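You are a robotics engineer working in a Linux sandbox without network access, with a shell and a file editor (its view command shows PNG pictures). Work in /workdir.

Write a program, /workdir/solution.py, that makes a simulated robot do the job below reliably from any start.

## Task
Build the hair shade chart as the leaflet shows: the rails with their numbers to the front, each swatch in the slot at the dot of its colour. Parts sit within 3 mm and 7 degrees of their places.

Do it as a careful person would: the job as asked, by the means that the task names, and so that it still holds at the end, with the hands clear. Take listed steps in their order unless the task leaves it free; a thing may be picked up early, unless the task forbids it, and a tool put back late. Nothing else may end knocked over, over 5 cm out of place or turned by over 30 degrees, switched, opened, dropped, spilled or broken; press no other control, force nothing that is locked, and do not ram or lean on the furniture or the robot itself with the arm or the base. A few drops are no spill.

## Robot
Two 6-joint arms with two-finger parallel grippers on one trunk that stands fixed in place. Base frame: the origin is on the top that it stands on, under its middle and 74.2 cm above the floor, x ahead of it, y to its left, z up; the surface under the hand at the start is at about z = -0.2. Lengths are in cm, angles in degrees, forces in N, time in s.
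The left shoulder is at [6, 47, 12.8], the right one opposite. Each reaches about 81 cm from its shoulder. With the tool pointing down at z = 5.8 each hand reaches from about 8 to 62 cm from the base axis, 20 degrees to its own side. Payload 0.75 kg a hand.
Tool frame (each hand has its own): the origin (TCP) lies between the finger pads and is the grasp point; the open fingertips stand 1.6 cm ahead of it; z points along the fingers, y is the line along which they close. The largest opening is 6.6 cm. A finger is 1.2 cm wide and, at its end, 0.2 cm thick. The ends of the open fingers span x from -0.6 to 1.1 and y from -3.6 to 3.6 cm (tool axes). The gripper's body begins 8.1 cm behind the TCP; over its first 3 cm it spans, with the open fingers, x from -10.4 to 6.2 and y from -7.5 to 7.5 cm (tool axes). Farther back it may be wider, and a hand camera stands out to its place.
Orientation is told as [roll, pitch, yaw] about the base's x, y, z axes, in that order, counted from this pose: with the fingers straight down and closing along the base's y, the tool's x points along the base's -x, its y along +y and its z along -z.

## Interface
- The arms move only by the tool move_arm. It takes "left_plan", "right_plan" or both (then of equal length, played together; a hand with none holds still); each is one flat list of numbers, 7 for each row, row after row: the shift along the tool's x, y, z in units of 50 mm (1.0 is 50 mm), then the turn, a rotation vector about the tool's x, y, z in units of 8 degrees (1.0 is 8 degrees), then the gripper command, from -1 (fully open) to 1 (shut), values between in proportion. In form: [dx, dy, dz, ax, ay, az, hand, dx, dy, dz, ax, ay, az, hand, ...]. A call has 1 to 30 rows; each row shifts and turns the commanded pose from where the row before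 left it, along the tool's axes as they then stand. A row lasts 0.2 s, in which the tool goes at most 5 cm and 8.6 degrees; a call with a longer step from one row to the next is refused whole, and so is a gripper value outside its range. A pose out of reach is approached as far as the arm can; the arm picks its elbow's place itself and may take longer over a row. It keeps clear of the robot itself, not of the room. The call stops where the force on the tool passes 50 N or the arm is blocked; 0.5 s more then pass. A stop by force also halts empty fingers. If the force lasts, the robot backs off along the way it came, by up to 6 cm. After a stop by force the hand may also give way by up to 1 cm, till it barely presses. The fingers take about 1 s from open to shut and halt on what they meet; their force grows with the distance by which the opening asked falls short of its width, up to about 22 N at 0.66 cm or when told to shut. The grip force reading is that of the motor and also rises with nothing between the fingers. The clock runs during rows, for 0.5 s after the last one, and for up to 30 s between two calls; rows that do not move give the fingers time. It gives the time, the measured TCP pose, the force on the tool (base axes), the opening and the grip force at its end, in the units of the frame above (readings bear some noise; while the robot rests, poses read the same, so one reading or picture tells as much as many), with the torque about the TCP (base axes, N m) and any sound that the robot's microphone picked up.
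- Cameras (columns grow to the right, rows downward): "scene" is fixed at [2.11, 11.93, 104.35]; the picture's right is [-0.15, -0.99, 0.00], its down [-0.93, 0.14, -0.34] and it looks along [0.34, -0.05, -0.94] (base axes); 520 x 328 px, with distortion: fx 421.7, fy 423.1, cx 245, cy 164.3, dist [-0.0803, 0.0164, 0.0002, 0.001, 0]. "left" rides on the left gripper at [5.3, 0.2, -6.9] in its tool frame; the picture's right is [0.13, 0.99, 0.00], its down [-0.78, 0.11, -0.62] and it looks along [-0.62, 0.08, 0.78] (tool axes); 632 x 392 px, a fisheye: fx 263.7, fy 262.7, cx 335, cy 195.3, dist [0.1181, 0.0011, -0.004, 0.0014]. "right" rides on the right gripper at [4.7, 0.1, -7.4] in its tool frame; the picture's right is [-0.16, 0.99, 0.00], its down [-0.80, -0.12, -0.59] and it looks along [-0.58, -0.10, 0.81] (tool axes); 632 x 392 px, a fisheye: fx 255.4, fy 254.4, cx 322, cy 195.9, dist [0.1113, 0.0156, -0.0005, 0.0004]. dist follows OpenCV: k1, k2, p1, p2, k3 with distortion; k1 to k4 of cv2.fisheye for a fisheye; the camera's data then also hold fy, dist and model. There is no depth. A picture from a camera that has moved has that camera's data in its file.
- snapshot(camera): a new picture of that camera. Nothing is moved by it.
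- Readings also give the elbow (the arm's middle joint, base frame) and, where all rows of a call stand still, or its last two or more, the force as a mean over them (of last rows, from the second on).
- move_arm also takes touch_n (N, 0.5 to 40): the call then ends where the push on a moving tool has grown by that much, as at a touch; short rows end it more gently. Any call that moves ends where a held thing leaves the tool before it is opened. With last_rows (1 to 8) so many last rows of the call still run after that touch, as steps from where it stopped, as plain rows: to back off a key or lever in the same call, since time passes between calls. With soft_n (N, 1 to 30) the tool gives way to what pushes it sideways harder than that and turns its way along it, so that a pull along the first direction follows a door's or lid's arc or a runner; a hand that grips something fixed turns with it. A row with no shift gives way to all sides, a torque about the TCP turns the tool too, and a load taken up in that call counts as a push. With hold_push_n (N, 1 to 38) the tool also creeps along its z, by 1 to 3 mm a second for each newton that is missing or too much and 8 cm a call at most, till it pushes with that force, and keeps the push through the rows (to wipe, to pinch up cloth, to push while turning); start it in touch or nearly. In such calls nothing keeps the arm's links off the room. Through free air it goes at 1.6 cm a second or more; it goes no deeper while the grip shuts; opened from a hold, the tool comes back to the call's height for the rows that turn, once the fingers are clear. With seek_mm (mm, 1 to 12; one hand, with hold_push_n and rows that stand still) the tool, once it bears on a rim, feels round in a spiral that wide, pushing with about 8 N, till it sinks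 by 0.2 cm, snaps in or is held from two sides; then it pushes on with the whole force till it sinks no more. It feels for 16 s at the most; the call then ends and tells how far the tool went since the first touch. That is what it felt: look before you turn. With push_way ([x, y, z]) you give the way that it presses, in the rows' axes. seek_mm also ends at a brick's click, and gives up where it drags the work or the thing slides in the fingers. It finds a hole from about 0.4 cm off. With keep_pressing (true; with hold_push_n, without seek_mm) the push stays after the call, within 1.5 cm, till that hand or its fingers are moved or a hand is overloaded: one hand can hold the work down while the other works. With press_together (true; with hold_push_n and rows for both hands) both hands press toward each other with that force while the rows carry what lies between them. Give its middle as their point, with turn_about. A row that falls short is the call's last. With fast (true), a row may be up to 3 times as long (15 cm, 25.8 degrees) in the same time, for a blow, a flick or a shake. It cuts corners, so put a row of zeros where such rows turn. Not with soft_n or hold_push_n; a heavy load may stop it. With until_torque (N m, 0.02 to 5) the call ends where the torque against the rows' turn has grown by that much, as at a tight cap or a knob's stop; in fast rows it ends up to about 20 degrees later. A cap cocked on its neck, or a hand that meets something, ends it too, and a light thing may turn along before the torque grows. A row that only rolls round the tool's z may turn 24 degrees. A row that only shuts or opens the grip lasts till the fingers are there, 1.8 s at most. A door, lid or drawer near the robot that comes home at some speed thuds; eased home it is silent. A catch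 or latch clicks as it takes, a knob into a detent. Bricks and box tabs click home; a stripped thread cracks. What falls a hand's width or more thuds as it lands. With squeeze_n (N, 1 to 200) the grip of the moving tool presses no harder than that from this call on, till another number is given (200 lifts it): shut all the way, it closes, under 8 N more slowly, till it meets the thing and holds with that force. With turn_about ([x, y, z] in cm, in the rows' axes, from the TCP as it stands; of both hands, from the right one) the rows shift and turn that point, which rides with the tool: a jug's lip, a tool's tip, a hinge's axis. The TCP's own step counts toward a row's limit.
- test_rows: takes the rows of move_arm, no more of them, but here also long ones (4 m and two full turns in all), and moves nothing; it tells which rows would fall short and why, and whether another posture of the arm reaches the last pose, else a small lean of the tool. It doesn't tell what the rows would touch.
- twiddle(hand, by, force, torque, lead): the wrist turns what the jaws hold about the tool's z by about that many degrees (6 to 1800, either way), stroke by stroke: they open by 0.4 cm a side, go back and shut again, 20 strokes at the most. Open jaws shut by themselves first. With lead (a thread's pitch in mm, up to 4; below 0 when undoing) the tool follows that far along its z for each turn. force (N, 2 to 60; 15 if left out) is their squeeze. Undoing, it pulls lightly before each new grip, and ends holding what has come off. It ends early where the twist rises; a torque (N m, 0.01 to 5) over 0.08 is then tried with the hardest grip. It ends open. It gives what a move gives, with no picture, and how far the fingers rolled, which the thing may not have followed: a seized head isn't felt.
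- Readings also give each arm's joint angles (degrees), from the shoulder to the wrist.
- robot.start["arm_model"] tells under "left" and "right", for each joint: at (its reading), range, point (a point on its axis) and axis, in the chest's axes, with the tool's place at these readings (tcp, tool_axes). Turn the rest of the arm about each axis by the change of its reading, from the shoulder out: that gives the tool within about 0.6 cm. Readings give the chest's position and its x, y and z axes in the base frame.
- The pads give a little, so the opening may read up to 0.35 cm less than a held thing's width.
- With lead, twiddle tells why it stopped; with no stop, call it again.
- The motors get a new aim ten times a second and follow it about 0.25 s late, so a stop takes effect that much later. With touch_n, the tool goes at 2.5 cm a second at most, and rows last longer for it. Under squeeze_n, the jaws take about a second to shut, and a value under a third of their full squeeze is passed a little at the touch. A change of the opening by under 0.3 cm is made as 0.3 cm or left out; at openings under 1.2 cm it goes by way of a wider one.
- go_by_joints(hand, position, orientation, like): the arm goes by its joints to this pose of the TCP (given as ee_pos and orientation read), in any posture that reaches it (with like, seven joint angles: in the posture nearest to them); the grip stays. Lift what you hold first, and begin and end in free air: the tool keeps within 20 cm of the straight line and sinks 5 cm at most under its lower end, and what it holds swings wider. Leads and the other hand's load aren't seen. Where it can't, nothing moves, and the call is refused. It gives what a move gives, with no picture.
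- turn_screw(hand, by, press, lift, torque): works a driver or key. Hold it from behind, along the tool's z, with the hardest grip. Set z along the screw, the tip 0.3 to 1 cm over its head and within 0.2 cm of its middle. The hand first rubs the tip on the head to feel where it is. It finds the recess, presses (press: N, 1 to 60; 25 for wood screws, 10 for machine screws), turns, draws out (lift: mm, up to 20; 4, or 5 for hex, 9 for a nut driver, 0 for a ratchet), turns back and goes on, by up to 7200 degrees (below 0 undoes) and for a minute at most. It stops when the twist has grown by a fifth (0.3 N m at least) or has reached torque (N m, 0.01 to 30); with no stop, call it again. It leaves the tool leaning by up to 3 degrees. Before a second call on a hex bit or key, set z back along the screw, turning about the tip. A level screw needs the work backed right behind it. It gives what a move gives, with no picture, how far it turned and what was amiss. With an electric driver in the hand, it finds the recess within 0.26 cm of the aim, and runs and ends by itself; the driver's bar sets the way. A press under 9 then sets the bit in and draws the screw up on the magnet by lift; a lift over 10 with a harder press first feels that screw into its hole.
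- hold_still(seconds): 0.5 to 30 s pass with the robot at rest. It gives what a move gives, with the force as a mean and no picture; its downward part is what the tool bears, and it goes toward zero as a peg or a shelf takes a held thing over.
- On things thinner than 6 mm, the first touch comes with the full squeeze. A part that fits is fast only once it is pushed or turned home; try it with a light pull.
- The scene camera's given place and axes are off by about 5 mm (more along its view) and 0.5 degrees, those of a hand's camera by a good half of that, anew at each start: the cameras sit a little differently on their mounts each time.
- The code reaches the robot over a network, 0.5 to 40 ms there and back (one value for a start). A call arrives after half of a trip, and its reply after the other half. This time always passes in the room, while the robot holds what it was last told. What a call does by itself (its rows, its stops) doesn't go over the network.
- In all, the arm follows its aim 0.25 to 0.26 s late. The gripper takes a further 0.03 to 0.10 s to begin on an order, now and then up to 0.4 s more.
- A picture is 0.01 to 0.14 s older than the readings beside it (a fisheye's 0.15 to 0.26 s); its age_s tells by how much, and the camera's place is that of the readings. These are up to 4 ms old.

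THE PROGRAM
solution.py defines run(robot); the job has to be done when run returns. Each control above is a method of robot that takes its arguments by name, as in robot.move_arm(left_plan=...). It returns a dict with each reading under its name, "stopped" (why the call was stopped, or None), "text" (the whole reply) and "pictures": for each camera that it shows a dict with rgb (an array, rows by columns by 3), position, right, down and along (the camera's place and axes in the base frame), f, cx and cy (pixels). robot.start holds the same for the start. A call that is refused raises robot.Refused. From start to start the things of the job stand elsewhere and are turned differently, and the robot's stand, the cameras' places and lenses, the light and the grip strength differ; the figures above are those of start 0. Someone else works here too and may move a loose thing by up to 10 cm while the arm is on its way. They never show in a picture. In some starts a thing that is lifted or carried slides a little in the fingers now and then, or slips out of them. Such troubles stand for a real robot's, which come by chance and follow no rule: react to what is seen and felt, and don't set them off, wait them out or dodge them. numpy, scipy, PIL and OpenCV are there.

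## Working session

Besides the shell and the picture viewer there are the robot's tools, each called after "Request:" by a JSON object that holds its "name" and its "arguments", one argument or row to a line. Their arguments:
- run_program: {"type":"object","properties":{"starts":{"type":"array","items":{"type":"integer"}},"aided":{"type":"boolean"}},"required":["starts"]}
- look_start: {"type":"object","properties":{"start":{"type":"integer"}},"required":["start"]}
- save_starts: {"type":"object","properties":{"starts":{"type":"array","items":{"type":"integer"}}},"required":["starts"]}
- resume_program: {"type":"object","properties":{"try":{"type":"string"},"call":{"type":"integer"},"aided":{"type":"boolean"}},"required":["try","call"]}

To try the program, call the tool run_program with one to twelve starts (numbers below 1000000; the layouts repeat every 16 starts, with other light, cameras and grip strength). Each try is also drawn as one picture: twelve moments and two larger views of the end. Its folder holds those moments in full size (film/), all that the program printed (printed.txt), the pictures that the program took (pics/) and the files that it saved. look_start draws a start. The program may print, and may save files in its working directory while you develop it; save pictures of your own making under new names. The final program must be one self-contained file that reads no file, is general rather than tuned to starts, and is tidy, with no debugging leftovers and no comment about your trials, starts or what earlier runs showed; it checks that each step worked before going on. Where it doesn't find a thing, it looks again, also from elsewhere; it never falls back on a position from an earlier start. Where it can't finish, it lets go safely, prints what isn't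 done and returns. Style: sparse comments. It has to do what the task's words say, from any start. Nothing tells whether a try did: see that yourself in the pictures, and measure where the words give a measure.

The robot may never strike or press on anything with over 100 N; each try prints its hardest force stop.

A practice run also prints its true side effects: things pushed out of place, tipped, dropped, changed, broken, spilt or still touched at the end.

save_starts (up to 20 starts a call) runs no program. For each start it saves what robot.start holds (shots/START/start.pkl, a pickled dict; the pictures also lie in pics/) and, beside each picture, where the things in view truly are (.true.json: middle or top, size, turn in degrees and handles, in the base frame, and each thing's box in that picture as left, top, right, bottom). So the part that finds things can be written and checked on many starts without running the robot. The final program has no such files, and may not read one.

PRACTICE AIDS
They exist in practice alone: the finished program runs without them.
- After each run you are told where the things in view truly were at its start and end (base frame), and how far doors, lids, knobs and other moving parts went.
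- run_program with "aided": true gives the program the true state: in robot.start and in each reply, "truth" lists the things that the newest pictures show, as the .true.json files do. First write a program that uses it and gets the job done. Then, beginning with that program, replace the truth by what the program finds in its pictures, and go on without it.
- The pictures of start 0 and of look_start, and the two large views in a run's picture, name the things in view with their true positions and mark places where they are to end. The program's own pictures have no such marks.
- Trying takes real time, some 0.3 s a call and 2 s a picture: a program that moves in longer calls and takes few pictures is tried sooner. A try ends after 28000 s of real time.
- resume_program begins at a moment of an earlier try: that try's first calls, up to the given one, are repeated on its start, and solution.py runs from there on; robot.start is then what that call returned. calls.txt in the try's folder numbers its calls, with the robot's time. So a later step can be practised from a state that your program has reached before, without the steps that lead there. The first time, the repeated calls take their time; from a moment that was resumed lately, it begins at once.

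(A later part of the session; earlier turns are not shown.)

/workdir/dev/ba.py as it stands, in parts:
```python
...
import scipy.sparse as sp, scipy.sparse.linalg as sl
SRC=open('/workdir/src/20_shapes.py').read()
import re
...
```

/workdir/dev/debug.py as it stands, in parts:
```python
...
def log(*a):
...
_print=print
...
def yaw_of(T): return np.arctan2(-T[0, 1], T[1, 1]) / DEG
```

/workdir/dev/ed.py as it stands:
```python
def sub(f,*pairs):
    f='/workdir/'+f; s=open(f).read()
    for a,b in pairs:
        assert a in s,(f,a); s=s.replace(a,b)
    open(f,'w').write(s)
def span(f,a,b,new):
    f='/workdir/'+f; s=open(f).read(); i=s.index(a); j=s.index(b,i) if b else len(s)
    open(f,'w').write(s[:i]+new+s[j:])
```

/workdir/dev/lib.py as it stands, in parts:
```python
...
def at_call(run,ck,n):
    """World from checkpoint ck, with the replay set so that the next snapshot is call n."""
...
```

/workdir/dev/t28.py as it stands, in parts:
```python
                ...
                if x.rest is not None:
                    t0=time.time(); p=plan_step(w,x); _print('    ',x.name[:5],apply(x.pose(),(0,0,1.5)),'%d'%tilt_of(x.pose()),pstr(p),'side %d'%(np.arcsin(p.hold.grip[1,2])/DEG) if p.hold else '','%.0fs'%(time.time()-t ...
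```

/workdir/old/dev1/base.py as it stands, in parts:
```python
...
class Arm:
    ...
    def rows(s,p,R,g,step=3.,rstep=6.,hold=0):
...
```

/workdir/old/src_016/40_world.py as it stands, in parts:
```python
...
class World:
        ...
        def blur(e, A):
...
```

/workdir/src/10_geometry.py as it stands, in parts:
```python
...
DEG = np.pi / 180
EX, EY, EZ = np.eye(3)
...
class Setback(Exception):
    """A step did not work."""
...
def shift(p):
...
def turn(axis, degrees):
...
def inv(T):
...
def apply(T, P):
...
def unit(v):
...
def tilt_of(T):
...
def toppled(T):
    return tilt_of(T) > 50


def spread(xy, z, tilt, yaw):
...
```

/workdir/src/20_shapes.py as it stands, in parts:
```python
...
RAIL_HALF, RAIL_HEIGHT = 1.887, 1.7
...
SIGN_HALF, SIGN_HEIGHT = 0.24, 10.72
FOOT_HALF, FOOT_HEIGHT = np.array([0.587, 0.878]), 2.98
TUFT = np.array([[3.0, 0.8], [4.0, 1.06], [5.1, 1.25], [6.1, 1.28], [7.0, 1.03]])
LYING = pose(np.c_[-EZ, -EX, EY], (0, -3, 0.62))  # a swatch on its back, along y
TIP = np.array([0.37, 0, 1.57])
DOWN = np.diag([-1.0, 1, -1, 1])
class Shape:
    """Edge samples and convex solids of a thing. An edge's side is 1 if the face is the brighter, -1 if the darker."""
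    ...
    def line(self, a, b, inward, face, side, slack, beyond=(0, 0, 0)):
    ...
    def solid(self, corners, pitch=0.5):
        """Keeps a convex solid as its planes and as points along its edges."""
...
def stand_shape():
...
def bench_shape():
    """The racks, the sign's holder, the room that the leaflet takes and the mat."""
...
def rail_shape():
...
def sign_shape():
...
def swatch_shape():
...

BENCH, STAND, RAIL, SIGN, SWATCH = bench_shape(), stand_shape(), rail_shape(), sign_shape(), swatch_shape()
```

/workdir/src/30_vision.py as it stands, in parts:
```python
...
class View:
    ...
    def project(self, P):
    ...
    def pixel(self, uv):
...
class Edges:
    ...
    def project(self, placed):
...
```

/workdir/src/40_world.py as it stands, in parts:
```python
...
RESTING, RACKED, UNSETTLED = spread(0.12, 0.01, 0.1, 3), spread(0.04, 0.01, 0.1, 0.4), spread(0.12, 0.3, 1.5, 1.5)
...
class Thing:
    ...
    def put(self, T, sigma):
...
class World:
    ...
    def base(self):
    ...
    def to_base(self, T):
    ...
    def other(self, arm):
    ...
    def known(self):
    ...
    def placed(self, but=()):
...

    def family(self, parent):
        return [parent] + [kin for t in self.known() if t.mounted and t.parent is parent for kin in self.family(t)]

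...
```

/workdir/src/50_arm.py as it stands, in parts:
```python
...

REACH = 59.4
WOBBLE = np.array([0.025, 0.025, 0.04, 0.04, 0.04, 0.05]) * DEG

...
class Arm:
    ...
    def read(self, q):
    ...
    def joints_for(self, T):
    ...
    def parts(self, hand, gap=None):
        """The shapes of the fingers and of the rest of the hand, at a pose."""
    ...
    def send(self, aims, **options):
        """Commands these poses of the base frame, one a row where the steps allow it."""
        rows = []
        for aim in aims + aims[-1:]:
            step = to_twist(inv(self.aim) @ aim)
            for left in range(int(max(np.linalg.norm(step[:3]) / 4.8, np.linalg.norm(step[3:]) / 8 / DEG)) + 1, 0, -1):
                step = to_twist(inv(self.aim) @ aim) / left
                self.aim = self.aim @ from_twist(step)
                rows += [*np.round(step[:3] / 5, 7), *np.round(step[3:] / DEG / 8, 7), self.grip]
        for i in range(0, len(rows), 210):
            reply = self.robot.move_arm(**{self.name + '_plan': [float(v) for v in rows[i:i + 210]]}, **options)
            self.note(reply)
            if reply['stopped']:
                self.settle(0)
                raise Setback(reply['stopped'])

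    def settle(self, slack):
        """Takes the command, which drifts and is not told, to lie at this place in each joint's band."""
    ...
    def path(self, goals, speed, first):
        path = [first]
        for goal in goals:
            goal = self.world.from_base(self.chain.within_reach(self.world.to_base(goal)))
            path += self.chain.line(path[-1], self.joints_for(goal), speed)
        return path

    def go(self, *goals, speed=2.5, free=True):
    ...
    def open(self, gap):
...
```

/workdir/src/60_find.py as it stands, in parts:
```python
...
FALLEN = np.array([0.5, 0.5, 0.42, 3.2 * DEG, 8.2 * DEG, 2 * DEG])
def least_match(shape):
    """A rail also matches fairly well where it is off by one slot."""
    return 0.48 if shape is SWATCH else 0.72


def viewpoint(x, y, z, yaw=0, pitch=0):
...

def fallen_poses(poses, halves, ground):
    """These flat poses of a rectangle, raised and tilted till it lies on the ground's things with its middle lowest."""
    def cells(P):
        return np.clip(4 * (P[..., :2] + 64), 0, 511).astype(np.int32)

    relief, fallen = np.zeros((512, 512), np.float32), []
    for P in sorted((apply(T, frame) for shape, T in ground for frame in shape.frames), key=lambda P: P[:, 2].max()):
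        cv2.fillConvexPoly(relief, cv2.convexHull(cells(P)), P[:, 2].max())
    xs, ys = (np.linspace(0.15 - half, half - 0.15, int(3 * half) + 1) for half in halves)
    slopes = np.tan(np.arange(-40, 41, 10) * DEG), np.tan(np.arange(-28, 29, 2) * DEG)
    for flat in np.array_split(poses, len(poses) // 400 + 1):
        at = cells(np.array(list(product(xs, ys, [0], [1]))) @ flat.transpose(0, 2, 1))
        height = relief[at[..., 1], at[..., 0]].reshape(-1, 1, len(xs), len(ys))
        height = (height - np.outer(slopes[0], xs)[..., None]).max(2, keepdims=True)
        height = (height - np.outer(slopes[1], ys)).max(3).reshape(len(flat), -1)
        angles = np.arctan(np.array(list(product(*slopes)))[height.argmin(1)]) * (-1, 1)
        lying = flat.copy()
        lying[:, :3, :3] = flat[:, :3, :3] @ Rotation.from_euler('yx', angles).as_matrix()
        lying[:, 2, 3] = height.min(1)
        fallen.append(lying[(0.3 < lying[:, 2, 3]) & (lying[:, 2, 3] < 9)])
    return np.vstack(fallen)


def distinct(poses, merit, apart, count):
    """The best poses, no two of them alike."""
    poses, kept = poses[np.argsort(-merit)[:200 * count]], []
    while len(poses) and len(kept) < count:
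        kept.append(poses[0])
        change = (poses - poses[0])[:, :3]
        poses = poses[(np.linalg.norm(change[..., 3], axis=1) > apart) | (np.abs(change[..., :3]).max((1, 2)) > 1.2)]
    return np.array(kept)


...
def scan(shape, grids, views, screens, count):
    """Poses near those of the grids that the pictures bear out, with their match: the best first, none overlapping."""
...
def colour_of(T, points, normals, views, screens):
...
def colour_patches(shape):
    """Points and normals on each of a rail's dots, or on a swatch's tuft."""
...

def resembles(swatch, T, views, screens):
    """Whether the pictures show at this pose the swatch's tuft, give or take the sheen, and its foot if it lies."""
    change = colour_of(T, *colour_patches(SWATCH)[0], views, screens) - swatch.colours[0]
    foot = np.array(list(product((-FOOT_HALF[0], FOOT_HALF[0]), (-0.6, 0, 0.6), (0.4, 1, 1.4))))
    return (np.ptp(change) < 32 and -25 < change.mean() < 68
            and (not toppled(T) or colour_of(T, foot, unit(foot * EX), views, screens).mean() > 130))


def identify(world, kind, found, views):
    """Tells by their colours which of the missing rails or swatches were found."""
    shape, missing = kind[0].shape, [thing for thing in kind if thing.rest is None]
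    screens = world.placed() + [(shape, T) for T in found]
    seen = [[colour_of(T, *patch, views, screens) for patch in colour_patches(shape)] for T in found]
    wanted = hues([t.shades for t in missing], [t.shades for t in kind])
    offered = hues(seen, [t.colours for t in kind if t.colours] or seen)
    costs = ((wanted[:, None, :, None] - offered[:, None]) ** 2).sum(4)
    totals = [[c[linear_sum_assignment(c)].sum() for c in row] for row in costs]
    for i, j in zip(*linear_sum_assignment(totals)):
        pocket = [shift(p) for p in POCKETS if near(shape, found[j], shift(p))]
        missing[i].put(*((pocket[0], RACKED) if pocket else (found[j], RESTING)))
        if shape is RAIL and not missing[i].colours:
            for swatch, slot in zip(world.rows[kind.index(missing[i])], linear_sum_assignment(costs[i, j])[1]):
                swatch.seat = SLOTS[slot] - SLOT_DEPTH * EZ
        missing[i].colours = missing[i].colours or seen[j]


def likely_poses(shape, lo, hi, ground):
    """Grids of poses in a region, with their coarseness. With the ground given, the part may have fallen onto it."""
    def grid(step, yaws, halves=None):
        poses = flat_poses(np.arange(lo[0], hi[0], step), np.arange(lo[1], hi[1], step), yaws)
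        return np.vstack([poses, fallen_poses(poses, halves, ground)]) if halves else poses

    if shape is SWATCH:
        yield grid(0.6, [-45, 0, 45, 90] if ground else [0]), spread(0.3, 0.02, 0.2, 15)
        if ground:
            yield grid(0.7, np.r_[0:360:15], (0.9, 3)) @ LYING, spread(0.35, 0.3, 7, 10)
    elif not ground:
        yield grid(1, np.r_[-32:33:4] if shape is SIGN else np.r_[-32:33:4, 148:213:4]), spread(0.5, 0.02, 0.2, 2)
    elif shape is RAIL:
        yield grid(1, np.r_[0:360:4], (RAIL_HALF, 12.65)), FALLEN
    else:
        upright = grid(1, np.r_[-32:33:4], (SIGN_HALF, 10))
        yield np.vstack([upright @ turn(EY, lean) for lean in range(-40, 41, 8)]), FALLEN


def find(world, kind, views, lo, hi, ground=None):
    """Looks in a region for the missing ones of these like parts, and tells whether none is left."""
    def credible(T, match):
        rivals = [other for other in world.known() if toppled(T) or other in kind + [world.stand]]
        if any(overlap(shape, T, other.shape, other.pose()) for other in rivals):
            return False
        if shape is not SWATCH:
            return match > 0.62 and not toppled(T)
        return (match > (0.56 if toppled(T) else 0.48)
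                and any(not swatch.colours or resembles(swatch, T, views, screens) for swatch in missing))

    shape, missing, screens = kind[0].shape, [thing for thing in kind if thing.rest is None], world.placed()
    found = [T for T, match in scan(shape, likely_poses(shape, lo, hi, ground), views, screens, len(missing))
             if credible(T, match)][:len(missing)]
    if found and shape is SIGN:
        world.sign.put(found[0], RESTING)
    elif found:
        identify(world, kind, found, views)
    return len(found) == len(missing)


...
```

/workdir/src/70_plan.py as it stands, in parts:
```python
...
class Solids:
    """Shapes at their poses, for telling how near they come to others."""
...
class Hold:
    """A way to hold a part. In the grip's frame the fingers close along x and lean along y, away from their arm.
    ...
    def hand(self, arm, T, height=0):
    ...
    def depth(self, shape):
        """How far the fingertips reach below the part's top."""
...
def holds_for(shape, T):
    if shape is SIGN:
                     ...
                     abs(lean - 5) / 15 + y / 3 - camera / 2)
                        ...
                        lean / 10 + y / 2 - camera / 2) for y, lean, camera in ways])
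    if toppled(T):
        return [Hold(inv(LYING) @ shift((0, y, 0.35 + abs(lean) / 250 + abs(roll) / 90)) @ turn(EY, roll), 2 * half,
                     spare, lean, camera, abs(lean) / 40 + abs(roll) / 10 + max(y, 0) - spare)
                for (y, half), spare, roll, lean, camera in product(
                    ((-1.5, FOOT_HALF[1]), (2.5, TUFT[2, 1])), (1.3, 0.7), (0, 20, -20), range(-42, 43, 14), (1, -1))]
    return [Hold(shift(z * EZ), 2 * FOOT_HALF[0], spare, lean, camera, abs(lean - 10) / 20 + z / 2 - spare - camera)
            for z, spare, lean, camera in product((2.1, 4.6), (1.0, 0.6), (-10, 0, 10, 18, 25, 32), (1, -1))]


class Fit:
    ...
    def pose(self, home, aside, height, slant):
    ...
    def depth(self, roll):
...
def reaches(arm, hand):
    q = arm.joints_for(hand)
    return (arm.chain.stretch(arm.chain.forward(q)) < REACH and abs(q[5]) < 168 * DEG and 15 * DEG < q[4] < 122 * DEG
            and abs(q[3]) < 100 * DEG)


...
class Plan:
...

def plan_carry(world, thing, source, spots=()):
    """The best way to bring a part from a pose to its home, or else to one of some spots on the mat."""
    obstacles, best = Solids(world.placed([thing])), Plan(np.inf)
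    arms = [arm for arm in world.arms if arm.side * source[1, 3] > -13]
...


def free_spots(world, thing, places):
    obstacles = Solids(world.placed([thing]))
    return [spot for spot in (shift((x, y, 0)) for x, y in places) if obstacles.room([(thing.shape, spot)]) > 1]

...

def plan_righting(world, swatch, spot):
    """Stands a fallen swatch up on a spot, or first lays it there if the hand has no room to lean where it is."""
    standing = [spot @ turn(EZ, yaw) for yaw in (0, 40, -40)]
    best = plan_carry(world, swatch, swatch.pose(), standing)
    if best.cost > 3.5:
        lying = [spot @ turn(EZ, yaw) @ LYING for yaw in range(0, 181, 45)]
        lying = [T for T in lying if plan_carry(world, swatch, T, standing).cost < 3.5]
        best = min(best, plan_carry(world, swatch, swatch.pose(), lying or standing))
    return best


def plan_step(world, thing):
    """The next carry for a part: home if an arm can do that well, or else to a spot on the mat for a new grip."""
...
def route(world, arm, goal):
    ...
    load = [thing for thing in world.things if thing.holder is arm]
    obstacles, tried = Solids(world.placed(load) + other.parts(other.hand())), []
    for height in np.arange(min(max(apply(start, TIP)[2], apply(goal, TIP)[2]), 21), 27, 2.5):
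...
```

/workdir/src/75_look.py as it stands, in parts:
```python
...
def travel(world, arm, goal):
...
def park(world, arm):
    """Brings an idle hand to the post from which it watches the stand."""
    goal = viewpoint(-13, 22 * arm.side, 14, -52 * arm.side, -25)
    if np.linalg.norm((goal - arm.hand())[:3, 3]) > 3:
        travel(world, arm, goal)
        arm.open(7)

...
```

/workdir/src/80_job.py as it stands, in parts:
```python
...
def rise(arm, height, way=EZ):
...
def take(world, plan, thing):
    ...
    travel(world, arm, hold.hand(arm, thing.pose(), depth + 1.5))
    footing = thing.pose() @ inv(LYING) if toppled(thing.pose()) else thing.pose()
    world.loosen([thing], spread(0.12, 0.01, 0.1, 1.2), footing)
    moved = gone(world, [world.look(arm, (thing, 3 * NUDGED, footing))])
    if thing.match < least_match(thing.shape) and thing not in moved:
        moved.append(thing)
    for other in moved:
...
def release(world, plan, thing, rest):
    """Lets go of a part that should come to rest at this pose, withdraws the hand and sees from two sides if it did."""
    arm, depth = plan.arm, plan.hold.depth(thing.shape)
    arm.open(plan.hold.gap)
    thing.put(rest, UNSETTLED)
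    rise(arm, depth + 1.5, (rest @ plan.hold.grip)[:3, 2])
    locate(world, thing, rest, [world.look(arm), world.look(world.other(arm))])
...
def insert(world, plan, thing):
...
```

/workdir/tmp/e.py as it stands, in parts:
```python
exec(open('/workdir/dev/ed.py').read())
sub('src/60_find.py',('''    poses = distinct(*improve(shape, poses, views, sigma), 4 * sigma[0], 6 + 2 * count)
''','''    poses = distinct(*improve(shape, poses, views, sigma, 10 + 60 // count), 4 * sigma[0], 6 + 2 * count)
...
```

View /workdir/tmp/v1.png

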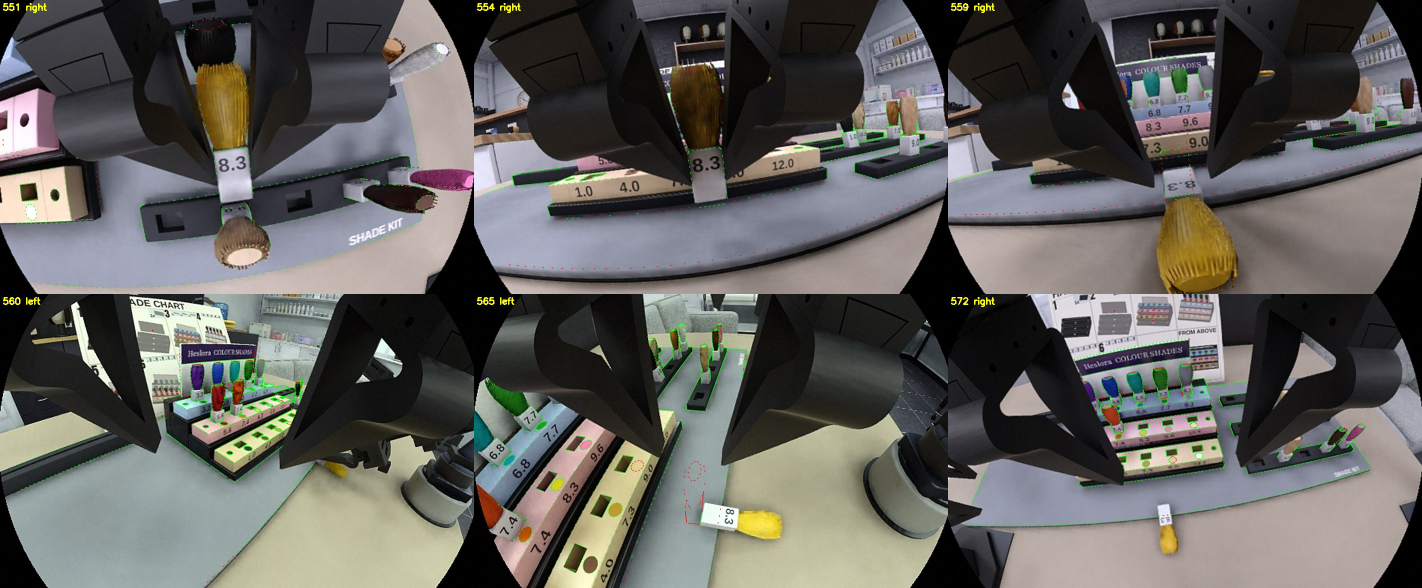

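View /workdir/tmp/v.png

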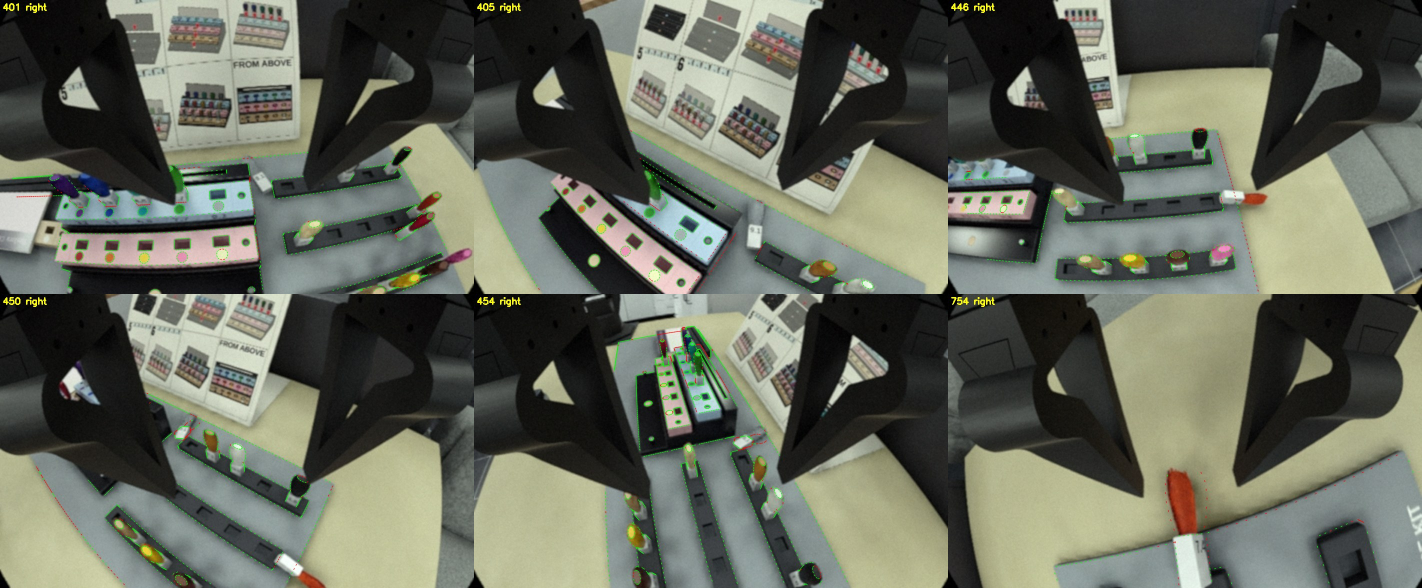

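```bash
cd /workdir && python3 - <<'E'
import sys; sys.path.insert(0,'dev')
from ed import *
sub('src/10_geometry.py',('tilt_of(T) > 50','tilt_of(T) > 30'))
sub('src/20_shapes.py',
('''LYING = pose(np.c_[-EZ, -EX, EY], (0, -3, 0.62))  # a swatch on its back, along y
''','''ON_BACK = pose(np.c_[-EZ, -EX, EY], (0, -3, 0.62))  # how a fallen swatch lies, along y
ON_SIDE = pose(np.c_[EX, -EZ, EY], (0, -3, 0.9)) @ turn(EX, 3.8)
'''),
('''BENCH, STAND, RAIL, SIGN, SWATCH = bench_shape(), stand_shape(), rail_shape(), sign_shape(), swatch_shape()
''','''def mast_shape():
    """The room that the robot's own mast takes, in the base frame."""
    s = Shape()
    s.solid(list(product((-8, 5), (-5, 5), (0, 60))), 4)
    return s


def posture_of(T):
    return ON_BACK if abs(T[2, 0]) > abs(T[2, 1]) else ON_SIDE


BENCH, STAND, MAST = bench_shape(), stand_shape(), mast_shape()
RAIL, SIGN, SWATCH = rail_shape(), sign_shape(), swatch_shape()
'''))
sub('src/40_world.py',('''    def family(self, parent):''','''    def obstacles(self, but, more=()):
        return Solids([*self.placed(but), (MAST, self.base()), *more])

    def family(self, parent):'''))
sub('src/50_arm.py',
('REACH = 59.4\n','REACH, WRIST_BEND = 59.4, 122 * DEG\n'),
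('''            path += self.chain.line(path[-1], self.joints_for(goal), speed)
        return path
''','''            path += self.chain.line(path[-1], self.joints_for(goal), speed)
        return [np.r_[q[:4], min(q[4], WRIST_BEND), q[5]] for q in path]
'''),
('''            if reply['stopped']:
                self.settle(0)
                raise Setback(reply['stopped'])''','''            if reply['stopped'] or 'would meet' in reply['text']:
                self.settle(0)
                raise Setback(reply['stopped'] or 'the robot is in its own way')'''))
sub('src/60_find.py',
('def fallen_poses(poses, halves, ground):','def fallen_poses(poses, ground, halves, steepest):'),
('np.tan(np.arange(-28, 29, 2) * DEG)','np.tan(np.linspace(-steepest, steepest, 29) * DEG)'),
('def grid(step, yaws, halves=None):','def grid(step, yaws, *footprints):'),
('return np.vstack([poses, fallen_poses(poses, halves, ground)]) if halves else poses','return np.vstack([poses] + [fallen_poses(poses, ground, *footprint) for footprint in footprints])'),
('''            yield grid(0.7, np.r_[0:360:15], (0.9, 3)) @ LYING, spread(0.35, 0.3, 7, 10)
''','''            lying = grid(0.7, np.r_[0:360:15], ((0.8, 3), 28), ((0.8, 2), 56))
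            for posture in (ON_BACK, ON_SIDE):
                yield lying @ posture, spread(0.35, 0.3, 7, 10)
'''),
('(RAIL_HALF, 12.65)), FALLEN','((RAIL_HALF, 12.65), 28)), FALLEN'),
('(SIGN_HALF, 10))','((SIGN_HALF, 10), 28))'),
('''        rivals = [other for other in world.known() if toppled(T) or other in kind + [world.stand]]''',
'''        rivals = world.known() if shape is SWATCH and toppled(T) else set(world.known()) & {world.stand, *kind}'''),
('return match > 0.62 and not toppled(T)','return match > 0.62 and tilt_of(T) < 50'))
span('src/70_plan.py','    if toppled(T):\n        return [Hold(inv','    return [Hold(shift(z * EZ)','''    if toppled(T):
        posture = posture_of(T)
        z, foot, tuft = (0.35, 2 * FOOT_HALF[1], 2.5) if posture is ON_BACK else (0.7, 2 * FOOT_HALF[0], 1.3)
        return [Hold(inv(posture) @ shift((0, y, z + abs(lean) / 250 + abs(roll) / 90)) @ turn(EY, roll), width, spare,
                     lean, camera, abs(lean) / 40 + abs(roll) / 10 + max(y, 0) - spare)
                for (y, width), spare, roll, lean, camera in product(
                    ((-1.5, foot), (2.5, tuft)), (1.3, 0.7), (0, 20, -20), range(-42, 43, 14), (1, -1))]
''')
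sub('src/70_plan.py',
('obstacles, best = Solids(world.placed([thing])), Plan','obstacles, best = world.obstacles([thing]), Plan'),
('obstacles = Solids(world.placed([thing]))','obstacles = world.obstacles([thing])'),
('Solids(world.placed(load) + other.parts(other.hand())), []','world.obstacles(load, other.parts(other.hand())), []'),
('''and 15 * DEG < q[4] < 122 * DEG
            and abs''','''and 15 * DEG < q[4] < WRIST_BEND
            and abs'''))
span('src/70_plan.py','def plan_righting','def plan_step','''def plan_righting(world, swatch, spot):
    """Stands a fallen swatch up on a spot, or first lays it there if the hand has no room to lean where it is."""
    source, standing = swatch.pose(), [spot @ turn(EZ, yaw) for yaw in (-70, 70, -35, 35, 0)]
    best = plan_carry(world, swatch, source, standing)
    if best.cost > 3.5:
        lying = [spot @ turn(EZ, yaw) @ posture_of(source) for yaw in range(0, 181, 45)]
        lying = [T for T in lying if plan_carry(world, swatch, T, standing).cost < 3.5]
        best = min(best, plan_carry(world, swatch, source, lying or standing))
    return best


''')
sub('src/80_job.py',
('footing = thing.pose() @ inv(LYING) if toppled(thing.pose()) else thing.pose()','footing = shift(apply(thing.pose(), thing.shape.frames[0].mean(0)) * (1, 1, 0))'),
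('''    if thing.match < least_match(thing.shape) and thing not in moved:
''','''    found_again = np.linalg.norm(thing.pose()[:2, 3] - thing.last) < 0.5
    if thing.match < least_match(thing.shape) and not found_again and thing not in moved:
'''),
('''    arm, depth = plan.arm, plan.hold.depth(thing.shape)
    arm.open(plan.hold.gap)
    thing.put(rest, UNSETTLED)
    rise(arm, depth + 1.5, (rest @ plan.hold.grip)[:3, 2])''','''    arm, grip = plan.arm, rest @ plan.hold.grip
    arm.open(plan.hold.gap + (1.2 if toppled(grip) else 0))
    thing.put(rest, UNSETTLED)
    rise(arm, plan.hold.depth(thing.shape) + 1.5, grip[:3, 2])'''))
sub('src/60_find.py',('return 0.48 if shape is SWATCH else 0.72','return {SWATCH: 0.48, SIGN: 0.62, RAIL: 0.72}[shape]'))
E
grep -n "LYING\|least_match" src/*.py; cat dev/t26.py
```

```text
src/60_find.py:18:def least_match(shape):
src/60_find.py:263:    if match < least_match(shape) - 0.1:
src/80_job.py:38:    if thing.match < least_match(thing.shape) and not found_again and thing not in moved:
# planning for lying swatches in some layouts
exec(open('/workdir/dev/lib.py').read())
for run_ in sys.argv[1:]:
    ck=[int(l[1:l.index(']')]) for l in open('/workdir/runs/%s/log.txt'%run_) if '===== beige' in l][0]
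    w=at_call(run_,ck,ck+1); t=[t for t in w.things if 'beige' in t.name][0]; spot=shift((-11.5,-2,0))
    for yaw in range(0,360,45):
        t0=time.time(); p=plan_carry(w,t,spot@turn(EZ,yaw)@LYING,[spot@turn(EZ,y) for y in (0,40,-40)])
        _print(run_,yaw,pstr(p)[:62],p.hold and (round(yaw_of(p.spot)),(p.arm.joints_for(p.hold.hand(p.arm,spot@turn(EZ,yaw)@LYING))/DEG)[3:].round().tolist(),(p.arm.joints_for(p.hold.hand(p.arm,p.spot))/DEG)[3:].round().tolist()),'%.1f'%(time.time()-t0))
```

```bash
cd /workdir && grep -h -E "(placed|final) header" runs/02[4-9]*/log.txt | awk '{print $5}' | sort -n | head -8 | tr '\n' ' '; cat > dev/t26.py <<'E'
# planning for lying swatches in some layouts
exec(open('/workdir/dev/lib.py').read())
for run_ in sys.argv[1:]:
    ck=[int(l[1:l.index(']')]) for l in open('/workdir/runs/%s/log.txt'%run_) if '=====' in l and 'swatch' in l][0]
    w=at_call(run_,ck,ck+1); spot=shift((-11.5,-2,0)); t=w.rows[2][0]
    _print(run_,w.to_base(spot)[:3,3])
    for yaw in (-70,-35,0,35,70):
        _print('  regrasp',yaw,['%.1f'%plan_carry(w,s,spot@turn(EZ,yaw)).cost for s in w.rows[2]+w.rows[0]])
    for P in (ON_BACK,ON_SIDE):
        out=[]
        for yaw in range(0,181,45):
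            p=plan_carry(w,t,spot@turn(EZ,yaw)@P,[spot@turn(EZ,y) for y in (-70,70,-35,35,0)])
            out.append('%d: %s'%(yaw,p.hold and '%s %.1f l%d y%d q%d'%(p.arm.name[0],p.cost,p.hold.lean,yaw_of(p.spot),p.arm.joints_for(p.hold.hand(p.arm,p.spot))[4]/DEG)))
        _print('  ',' | '.join(out))
E
OMP_NUM_THREADS=1 python3 dev/t26.py 029_start160 029_start163 029_start165 027_start148 027_start150
```

```text
0.40 0.42 0.42 0.43 0.43 0.43 0.44 0.44 029_start160 [ 23.18   7.73   0.74]
  regrasp -70 ['1.5', '1.5', '1.6', '1.7', '1.8', '-0.9', '-0.9', '-0.9', '-0.9', '-0.9']
  regrasp -35 ['1.5', '1.5', '1.6', '1.7', '1.8', '-0.9', '-0.9', '-0.9', '-0.9', '-0.9']
  regrasp 0 ['1.5', '1.5', '1.6', '1.7', '1.8', '-0.9', '-0.9', '-0.9', '-0.9', '-0.9']
  regrasp 35 ['1.5', '1.5', '1.6', '1.7', '1.8', '-0.9', '-0.9', '-0.9', '-0.9', '-0.9']
  regrasp 70 ['1.5', '1.5', '1.6', '1.7', '1.8', '-0.9', '-0.9', '-0.9', '-0.9', '-0.9']
   0: l 1.9 l28 y-35 q48 | 45: l -0.2 l42 y70 q113 | 90: l 1.7 l42 y-35 q51 | 135: l -0.2 l42 y70 q113 | 180: l 1.7 l42 y-35 q51
   0: l -0.6 l28 y-35 q112 | 45: l -0.6 l28 y-35 q112 | 90: l -0.6 l28 y-35 q112 | 135: l -0.6 l28 y-35 q112 | 180: l -0.6 l28 y-35 q112
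029_start163 [21.82 -6.22  0.05]
  regrasp -70 ['1.7', '2.3', '2.5', '2.5', '2.1', '-0.9', '-0.9', '-0.9', '-0.9', '-0.9']
  regrasp -35 ['1.7', '2.3', '2.5', '2.5', '2.1', '-0.9', '-0.9', '-0.9', '-0.9', '-0.9']
  regrasp 0 ['1.7', '2.3', '2.5', '2.5', '2.1', '-0.9', '-0.9', '-0.9', '-0.9', '-0.9']
  regrasp 35 ['1.7', '2.3', '2.5', '2.5', '2.1', '-0.9', '-0.9', '-0.9', '-0.9', '-0.9']
  regrasp 70 ['1.7', '2.3', '2.5', '2.5', '2.1', '-0.9', '-0.9', '-0.9', '-0.9', '-0.9']
   0: r 0.4 l-42 y-70 q108 | 45: r 1.6 l-14 y0 q77 | 90: r -0.2 l-42 y-70 q108 | 135: r 1.6 l-14 y0 q77 | 180: r 0.4 l-42 y-70 q108
   0: r -0.2 l-42 y-70 q36 | 45: r 1.4 l-28 y-70 q62 | 90: r -0.2 l-42 y-70 q36 | 135: r 1.4 l-28 y-70 q62 | 180: r -0.2 l-42 y-70 q36
029_start165 [ 23.06   3.75   0.32]
  regrasp -70 ['1.2', '1.3', '1.4', '1.7', '1.7', '-0.9', '-0.9', '-0.9', '-0.9', '-0.9']
  regrasp -35 ['1.2', '1.3', '1.4', '1.7', '1.7', '-0.9', '-0.9', '-0.9', '-0.9', '-0.9']
  regrasp 0 ['1.2', '1.3', '1.4', '1.7', '1.7', '-0.9', '-0.9', '-0.9', '-0.9', '-0.9']
  regrasp 35 ['1.2', '1.3', '1.4', '1.7', '1.7', '-0.9', '-0.9', '-0.9', '-0.9', '-0.9']
  regrasp 70 ['1.2', '1.3', '1.4', '1.7', '1.7', '-0.9', '-0.9', '-0.9', '-0.9', '-0.9']
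   0: l -0.1 l42 y-35 q27 | 45: r 1.7 l-42 y70 q26 | 90: r 1.7 l-42 y-35 q90 | 135: l -0.2 l42 y-35 q27 | 180: l -0.1 l42 y-35 q27
   0: l -0.2 l42 y-35 q99 | 45: l 2.2 l42 y-35 q103 | 90: r 14.5 l-42 y0 q33 | 135: r -0.2 l-42 y-35 q21 | 180: l -0.2 l42 y-35 q99
027_start148 [21.81 -4.54  0.56]
  regrasp -70 ['2.1', '2.6', '2.6', '2.6', '2.1', '-0.9', '-0.9', '-0.9', '-0.9', '-0.9']
  regrasp -35 ['2.1', '2.6', '2.6', '2.6', '2.1', '-0.9', '-0.9', '-0.9', '-0.9', '-0.9']
  regrasp 0 ['2.1', '2.6', '2.6', '2.6', '2.1', '-0.9', '-0.9', '-0.9', '-0.9', '-0.9']
  regrasp 35 ['2.1', '2.6', '2.6', '2.6', '2.1', '-0.9', '-0.9', '-0.9', '-0.9', '-0.9']
  regrasp 70 ['2.1', '2.6', '2.6', '2.6', '2.1', '-0.9', '-0.9', '-0.9', '-0.9', '-0.9']
   0: r 0.4 l-42 y-70 q113 | 45: r 1.7 l-42 y0 q40 | 90: r 1.7 l-42 y-35 q101 | 135: r 1.7 l-42 y0 q40 | 180: r 0.4 l-42 y-70 q113
   0: r -0.2 l-42 y-70 q38 | 45: r 1.7 l-42 y-70 q19 | 90: r 1.7 l-42 y-35 q26 | 135: r 1.7 l-42 y-70 q19 | 180: r -0.2 l-42 y-70 q38
027_start150 [ 23.09   1.41   0.53]
  regrasp -70 ['1.7', '2.2', '2.2', '2.2', '1.7', '-0.9', '-0.9', '-0.9', '-0.9', '-0.9']
  regrasp -35 ['1.7', '2.2', '2.2', '2.2', '1.7', '-0.9', '-0.9', '-0.9', '-0.9', '-0.9']
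  regrasp 0 ['1.7', '2.2', '2.2', '2.2', '1.7', '-0.9', '-0.9', '-0.9', '-0.9', '-0.9']
  regrasp 35 ['1.7', '2.2', '2.2', '2.2', '1.7', '-0.9', '-0.9', '-0.9', '-0.9', '-0.9']
  regrasp 70 ['1.7', '2.2', '2.2', '2.2', '1.7', '-0.9', '-0.9', '-0.9', '-0.9', '-0.9']
   0: l 0.4 l42 y-35 q34 | 45: l -0.2 l42 y-35 q34 | 90: l 1.6 l14 y35 q115 | 135: r -0.2 l-42 y35 q35 | 180: l 1.6 l14 y35 q115
   0: r 2.0 l-28 y-35 q42 | 45: r -0.2 l-42 y-35 q15 | 90: r 1.6 l-28 y-35 q42 | 135: r -0.2 l-42 y-35 q15 | 180: r -0.2 l-42 y-35 q15
```

```bash
cd /workdir && python3 - <<'E'
import sys; sys.path.insert(0,'dev')
from ed import *
sub('src/70_plan.py',
('15 * DEG < q[4]','20 * DEG < q[4]'),
('''def plan_carry(world''','''def post_of(arm):
    """The pose from which an idle hand watches the stand."""
    return viewpoint(-13, 22 * arm.side, 14, -52 * arm.side, -25)


def plan_carry(world'''),
('''    obstacles, best = world.obstacles([thing]), Plan(np.inf)
    arms = [arm for arm in world.arms if arm.side * source[1, 3] > -13]
    for hold, arm in product(sorted(holds_for(thing.shape, source), key=lambda hold: hold.cost), arms):
''','''    holds, best = sorted(holds_for(thing.shape, source), key=lambda hold: hold.cost), Plan(np.inf)
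    arms = [(arm, world.obstacles([thing], idle.parts(post_of(idle), 6.6)))
            for arm, idle in (world.arms, world.arms[::-1]) if arm.side * source[1, 3] > -13]
    for hold, (arm, obstacles) in product(holds, arms):
'''))
sub('src/75_look.py',('''    """Brings an idle hand to the post from which it watches the stand."""
    goal = viewpoint(-13, 22 * arm.side, 14, -52 * arm.side, -25)
    if np.linalg.norm((goal - arm.hand())[:3, 3]) > 3:
        travel(world, arm, goal)
''','''    if np.linalg.norm((post_of(arm) - arm.hand())[:3, 3]) > 3:
        travel(world, arm, post_of(arm))
'''))
E
export OMP_NUM_THREADS=1
(python3 dev/t28.py 029_start161 397;python3 dev/t28.py 029_start163;python3 dev/t28.py 029_start164 398 443 539; python3 dev/t28.py 028_start156 238 457 544 ) > tmp/b1.txt 2>&1 &
(python3 dev/t28.py 029_start160;python3 dev/t28.py 029_start162; python3 dev/t28.py 028_start157 163 335 446 530 586 768) > tmp/b2.txt 2>&1; wait; cat tmp/b1.txt tmp/b2.txt | cut -c1-135
```

```text
029_start161 397 green swatch 17s
029_start163 216 teal swatch 15s
029_start163 356 red swatch 16s
029_start163 512 black swatch 17s
     black [ -4.08 -24.39   0.53] 88 right c1.0 [0.2, 0.0, 1.5] w1.8 sp0.7 lean 28 cam -1 roll 0 spot [-11.50  -5.00   0.62] tilt 90 si
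029_start163 676 red swatch 16s
029_start163 701 red swatch 16s
029_start164 398 grey swatch 15s
     grey  [ 10.19 -15.38   0.57] 86 right c24.6 [-0.0, 0.0, 1.5] w1.8 sp1.3 lean 14 cam 1 roll 0 spot [-8.50 -2.00  0.62] tilt 90 side
029_start164 443 orange swatch 16s
     orang [  0.19 -41.88   1.59] 104 right c1.9 [0.0, 0.5, 5.5] w1.3 sp1.3 lean -28 cam -1 roll 0 spot [-11.50  -2.00   0.00] tilt 0 s
029_start164 539 pink swatch 13s
     orang [  0.17 -41.91   1.61] 103 right c1.9 [0.0, 0.5, 5.5] w1.3 sp1.3 lean -28 cam -1 roll 0 spot [-11.50  -2.00   0.00] tilt 0 s
     pink  [ -6.52 -46.36  -0.15] 87 right c-0.2 [0.1, 0.0, 1.5] w1.8 sp1.3 lean -42 cam 1 roll 0 spot [-11.50  -2.00   0.00] tilt 0 si
028_start156 238 blue swatch 16s
     blue  [-4.22 -3.24  3.83] 91 right c3.3 [0.0, 0.0, 1.5] w1.8 sp0.7 lean 0 cam 1 roll 0 spot [-8.50 -2.00  0.62] tilt 90 side 20 3s
028_start156 457 pink swatch 18s
     pink  [  0.18 -15.70   0.56] 89 right c4.3 [-0.0, 0.0, 5.5] w2.5 sp0.7 lean 14 cam 1 roll 0 spot [-8.50 -2.00  0.62] tilt 90 side 
028_start156 544 brown swatch 16s
     brown [ -3.04 -16.92   0.90] 87 right c-0.0 [0.0, 0.3, 1.5] w1.2 sp0.7 lean 0 cam 1 roll 0 spot [-11.50  -5.00   0.90] tilt 86 sid
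029_start160 322 grey swatch 16s
029_start160 436 orange swatch 14s
     orang [-11.29  -1.97   1.53] 0 left c-0.8 [0.0, 0.0, 2.1] w1.2 sp1.0 lean 10 cam 1 roll 0  side 0 0s
029_start160 529 yellow swatch 16s
     black [  0.57 -23.85   1.57] 12 right c2.8 [0.0, 0.0, 4.6] w1.2 sp1.0 lean 10 cam 1 roll 0 spot [-11.50  -2.00   0.00] tilt 0 side
     yello [ -5.24 -24.04   1.08] 77 right c1.8 [-0.1, 0.0, 1.5] w1.8 sp1.3 lean -42 cam 1 roll 0 spot [-11.50  -2.00   0.00] tilt 0 si
029_start160 567 yellow swatch 15s
     yello [-14.20  -1.96   0.63] 101 left c-1.3 [0.3, 0.0, 1.5] w1.8 sp1.3 lean 0 cam 1 roll 0 spot [-8.50 -2.00  0.62] tilt 90 side 0
029_start160 589 yellow swatch 15s
     yello [-14.19  -1.97   0.62] 98 left c-1.3 [0.3, 0.0, 1.5] w1.8 sp1.3 lean 0 cam 1 roll 0 spot [-8.50 -2.00  0.62] tilt 90 side 0 
029_start162 176 purple swatch 15s
     purpl [-11.86  -2.12   1.50] 0 left c1.4 [0.0, 0.0, 2.1] w1.2 sp0.6 lean 10 cam 1 roll 7  side 0 0s
029_start162 305 grey swatch 16s
     grey  [  5.61 -33.88   1.53] 0 right c1.5 [0.0, 0.0, 2.1] w1.2 sp0.6 lean 10 cam 1 roll 9  side 0 0s
029_start162 390 orange swatch 17s
     orang [ -2.85 -17.87   0.59] 90 right c2.1 [0.0, 0.0, 1.5] w1.8 sp1.3 lean 0 cam -1 roll 0 spot [-9.38  0.12  0.62] tilt 90 side -
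028_start157 163 purple swatch 15s
028_start157 335 blue swatch 17s
     blue  [-0.95  2.78  6.56] 128 left c2.8 [0.2, 0.0, 5.5] w2.5 sp1.3 lean 28 cam 1 roll 0 spot [-11.50  -2.00   0.00] tilt 0 side 0 
028_start157 446 green swatch 16s
     gold  [  7.23 -19.72   1.57] 88 right c2.2 [0.2, 0.0, 1.5] w1.8 sp0.7 lean 14 cam -1 roll 0 spot [-11.50  -5.00   0.62] tilt 90 si
     green [  4.73 -22.73   0.99] 74 right c4.1 [0.0, 0.0, 1.5] w1.8 sp1.3 lean 0 cam 1 roll 0 spot [-9.38  0.12  0.62] tilt 90 side -2
028_start157 530 grey swatch 16s
028_start157 586 orange swatch 16s
     orang [-7.61  0.73  3.30] 124 right c0.9 [0.2, 0.0, 1.5] w1.8 sp1.3 lean -14 cam -1 roll 0 spot [-11.50  -5.00   0.62] tilt 90 sid
028_start157 768 brown swatch 15s
     brown [ -4.23 -14.04   0.52] 93 right c4.8 [-0.0, 0.0, 5.5] w2.5 sp1.3 lean -14 cam 1 roll 0 spot [-8.50 -2.00  0.62] tilt 90 side
```

```bash
cd /workdir && python3 - <<'E'
import sys; sys.path.insert(0,'dev')
from ed import *
span('src/60_find.py','def resembles','def identify','''def same_tuft(colours, swatch):
    """Whether these colours are the one that the swatch showed at first, give or take the sheen."""
    change = colours - swatch.colours[0]
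    return (np.ptp(change, axis=-1) < 32) & (np.abs(change.mean(-1) - 22) < 46)


def tinted(poses, views, swatches):
    """The poses that most often lay the foot on something bright and the tuft on the colour of one of the swatches."""
    votes = np.zeros(len(poses))
    for view in views:
        rgb, T = cv2.blur(view.rgb, (5, 5)), (inv(view.camera) @ poses)[:, :3]
        foot, tuft = rgb.min(2) > 140, np.any([same_tuft(rgb, swatch) for swatch in swatches], 0)
        for z in (0.4, 1, 1.6, 3.6, 4.5, 5.5, 6.5):
            votes += (foot if z < FOOT_HEIGHT else tuft)[view.pixel(view.project(T @ (0, 0, z, 1)))]
    return poses[np.argsort(-votes)[:2500]]


def resembles(swatch, T, views, screens):
    """Whether the pictures show the swatch's tuft at this pose and, if it lies, its bright foot."""
    foot = np.array(list(product((-FOOT_HALF[0], FOOT_HALF[0]), (-0.6, 0, 0.6), (0.4, 1, 1.4))))
    return (same_tuft(colour_of(T, *colour_patches(SWATCH)[0], views, screens), swatch)
            and (not toppled(T) or colour_of(T, foot, unit(foot * EX), views, screens).mean() > 130))


''')
sub('src/60_find.py',('''    found = [T for T, match in scan(shape, likely_poses(shape, lo, hi, ground), views, screens, len(missing))
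             if credible(T, match)][:len(missing)]
''','''    coloured = shape is SWATCH and all(swatch.colours for swatch in missing)
    grids = [(tinted(poses, views, missing) if coloured else poses, sigma)
             for poses, sigma in likely_poses(shape, lo, hi, ground)]
    found = [T for T, match in scan(shape, grids, views, screens, len(missing)) if credible(T, match)][:len(missing)]
'''),
('any(not swatch.colours or resembles(swatch, T, views, screens) for swatch in missing))','(not coloured or any(resembles(swatch, T, views, screens) for swatch in missing)))'),
('''    foot = np.array(list(product((-FOOT_HALF[0], FOOT_HALF[0]), (-0.6, 0, 0.6), (0.4, 1, 1.4))))
''','''    normals = np.repeat([EX, -EX, EY, -EY], 3, 0)
    foot = normals * (*FOOT_HALF, 0) + np.outer([0.4, 1, 1.4] * 4, EZ)
'''),('colour_of(T, foot, unit(foot * EX), views','colour_of(T, foot, normals, views'))
E
sed -i 's/^M=\[\]/M=[]\nif os.environ.get("V"):\n    around("resembles",None,lambda r,s,T,v,sc:_print("res",r,T[:3,3],colour_of(T, *colour_patches(SWATCH)[0], v, sc)-s.colours[0]))\n    around("scan",None,lambda r,*a:[_print("%.2f"%m,T[:3,3],"%d"%tilt_of(T),[o.name for o in w.known() if overlap(SWATCH,T,o.shape,o.pose())]) for T,m in r[:2]])/; s/pstr(p),/pstr(p)[:42],/' dev/t28.py
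export OMP_NUM_THREADS=1 V=1
(python3 dev/t28.py 029_start161 397;python3 dev/t28.py 029_start163 216 356 676;python3 dev/t28.py 029_start164 398 ) > tmp/b1.txt 2>&1 &
(python3 dev/t28.py 029_start160 322; python3 dev/t28.py 028_start157 163 530;python3 dev/t28.py 028_start158 499;python3 dev/t28.py 028_start159 592) > tmp/b2.txt 2>&1; wait; cat tmp/b1.txt tmp/b2.txt | cut -c1-135
```

```text
0.65 [ -3.42 -17.67   0.36] 74 ['stand', 'natural rail']
0.62 [  5.92 -12.67   6.53] 91 ['cool rail']
029_start161 397 green swatch 10s
0.79 [ 11.47 -26.99   0.24] 83 ['bench']
0.41 [ 24.49 -26.12   0.49] 69 ['bench']
029_start163 216 teal swatch 9s
0.65 [-2.56 -1.30  2.02] 91 ['stand']
0.65 [-2.58 -7.78  0.48] 64 ['stand']
res True [ -3.61 -15.28   0.70] [ 33.00  26.00  28.00]
029_start163 356 red swatch 10s
     red s [ -2.15 -15.57   0.87] 83 right c1.9 [0.0, 0.1, 1.5] w1.2 sp1.3 lean side -69 1s
0.81 [ -3.62 -14.99   0.91] 89 []
0.53 [-6.09 -4.81  3.85] 89 ['natural rail']
res True [ -3.62 -14.99   0.91] [ 35.00  26.00  28.00]
029_start163 676 red swatch 9s
     red s [ -2.16 -15.31   0.94] 89 right c-1.3 [0.0, 0.3, 1.5] w1.2 sp1.3 lea side -86 2s
0.63 [  8.86 -15.76   1.61] 114 []
0.44 [ 5.74 -5.06  8.14] 97 ['cool rail']
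res True [  8.86 -15.76   1.61] [ 50.00  53.00  52.00]
029_start164 398 grey swatch 9s
     grey  [ 10.16 -15.33   1.00] 114 right c46.2 [-0.1, 0.0, 1.5] w1.8 sp0.7 le side -20 2s
0.84 [  2.44 -27.75   0.06] 0 ['cream swatch']
0.72 [  5.47 -22.10   0.90] 96 ['bench']
029_start160 322 grey swatch 10s
0.61 [ 5.85 -0.82  7.11] 101 ['cool rail']
0.49 [ 2.19 -0.77  6.21] 89 []
028_start157 163 purple swatch 10s
0.79 [  2.58 -16.18   1.19] 93 []
0.53 [ -7.71 -23.68   8.21] 130 ['beige swatch']
res True [  2.58 -16.18   1.19] [ 26.00  25.00  26.00]
028_start157 530 grey swatch 10s
     grey  [  2.58 -17.67   1.11] 93 right c32.0 [0.0, 0.2, 1.5] w1.2 sp1.3 lea side -86 1s
0.77 [ -2.08 -15.07   0.56] 80 ['red swatch']
0.60 [ -6.00 -12.43   3.51] 103 ['natural rail']
028_start158 499 yellow swatch 9s
0.72 [ -5.06 -13.27   3.67] 86 []
0.61 [-2.66 -4.45  3.94] 91 ['stand']
res True [ -5.06 -13.27   3.67] [ 57.50  53.00  49.00]
028_start159 592 cream swatch 9s
     cream [ -5.22 -11.78   3.77] 86 right c1.0 [0.3, 0.0, 1.5] w1.8 sp1.3 lean side 0 2s
```

```bash
cd /workdir && python3 - <<'E'
import sys; sys.path.insert(0,'dev')
from ed import *
sub('src/60_find.py',('''        poses = poses[(np.linalg.norm(change[..., 3], axis=1) > apart) | (np.abs(change[..., :3]).max((1, 2)) > 1.2)]
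''','''        moved = np.maximum(*np.linalg.norm([change[..., 3], 4 * change[..., 2]], axis=2))
        poses = poses[(moved > apart) | (np.abs(change[..., :3]).max((1, 2)) > 1.2)]
'''))
E
export OMP_NUM_THREADS=1 V=1
(python3 dev/t28.py 029_start161 397;python3 dev/t28.py 029_start163 356 676;python3 dev/t28.py 029_start164 398 ) > tmp/b1.txt 2>&1 &
(python3 dev/t28.py 029_start160 322; python3 dev/t28.py 028_start157 530) > tmp/b2.txt 2>&1; wait; cat tmp/b1.txt tmp/b2.txt | cut -c1-135; grep -h FOUND runs/029_start160/log.txt | head -1; grep -h FOUND runs/029_start163/log.txt | head -1; python3 dev/v.py 028_start157 0.5 3 166+3; cp tmp/v.png tmp/v1.png; python3 dev/v.py 029_start160 0.5 3 325+3; python3 -c "
import cv2,numpy as np; cv2.imwrite('tmp/v.png',np.vstack([cv2.imread('tmp/v1.png'),cv2.imread('tmp/v.png')]))"
```

```text
0.67 [ -3.46 -17.57   0.33] 64 ['natural rail']
0.62 [  5.92 -12.67   6.53] 91 ['cool rail']
029_start161 397 green swatch 9s
0.83 [ -3.58 -14.98   0.71] 82 []
0.66 [-2.62 -3.71  4.40] 98 ['stand']
res True [ -3.58 -14.98   0.71] [ 32.00  25.00  27.00]
029_start163 356 red swatch 9s
     red s [ -2.13 -15.31   0.90] 82 right c0.6 [0.0, 0.3, 1.5] w1.2 sp1.3 lean side -86 1s
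0.82 [ -3.62 -14.99   0.91] 89 []
0.49 [  3.89 -12.67   7.81] 83 []
res True [ -3.62 -14.99   0.91] [ 35.00  25.00  28.00]
029_start163 676 red swatch 9s
     red s [ -2.16 -15.31   0.93] 89 right c-1.2 [0.0, 0.3, 1.5] w1.2 sp1.3 lea side -86 2s
0.62 [  8.86 -15.79   1.53] 112 []
0.41 [ 6.47 -1.98 -0.03] 0 ['stand', 'cool rail']
res True [  8.86 -15.79   1.53] [ 50.00  53.00  52.00]
029_start164 398 grey swatch 9s
     grey  [ 10.17 -15.33   0.96] 112 right c46.4 [-0.1, 0.0, 1.5] w1.8 sp0.7 le side -20 2s
0.84 [  2.44 -27.75   0.06] 0 ['cream swatch']
0.76 [  5.48 -22.06   1.20] 90 ['bench']
029_start160 322 grey swatch 9s
0.81 [  2.57 -16.16   1.13] 90 []
0.48 [  3.87 -11.21   6.60] 90 ['cool rail']
res True [  2.57 -16.16   1.13] [ 27.00  27.00  28.00]
028_start157 530 grey swatch 9s
     grey  [  2.58 -17.66   1.12] 90 right c28.4 [0.0, -0.0, 1.5] w1.2 sp0.7 le side -69 1s
[343] FOUND [   5.30  -21.93    0.42 -103.50   -2.32  137.38]
[227] FOUND [ 10.34 -27.20   0.40 -10.37  84.86   7.36]
```

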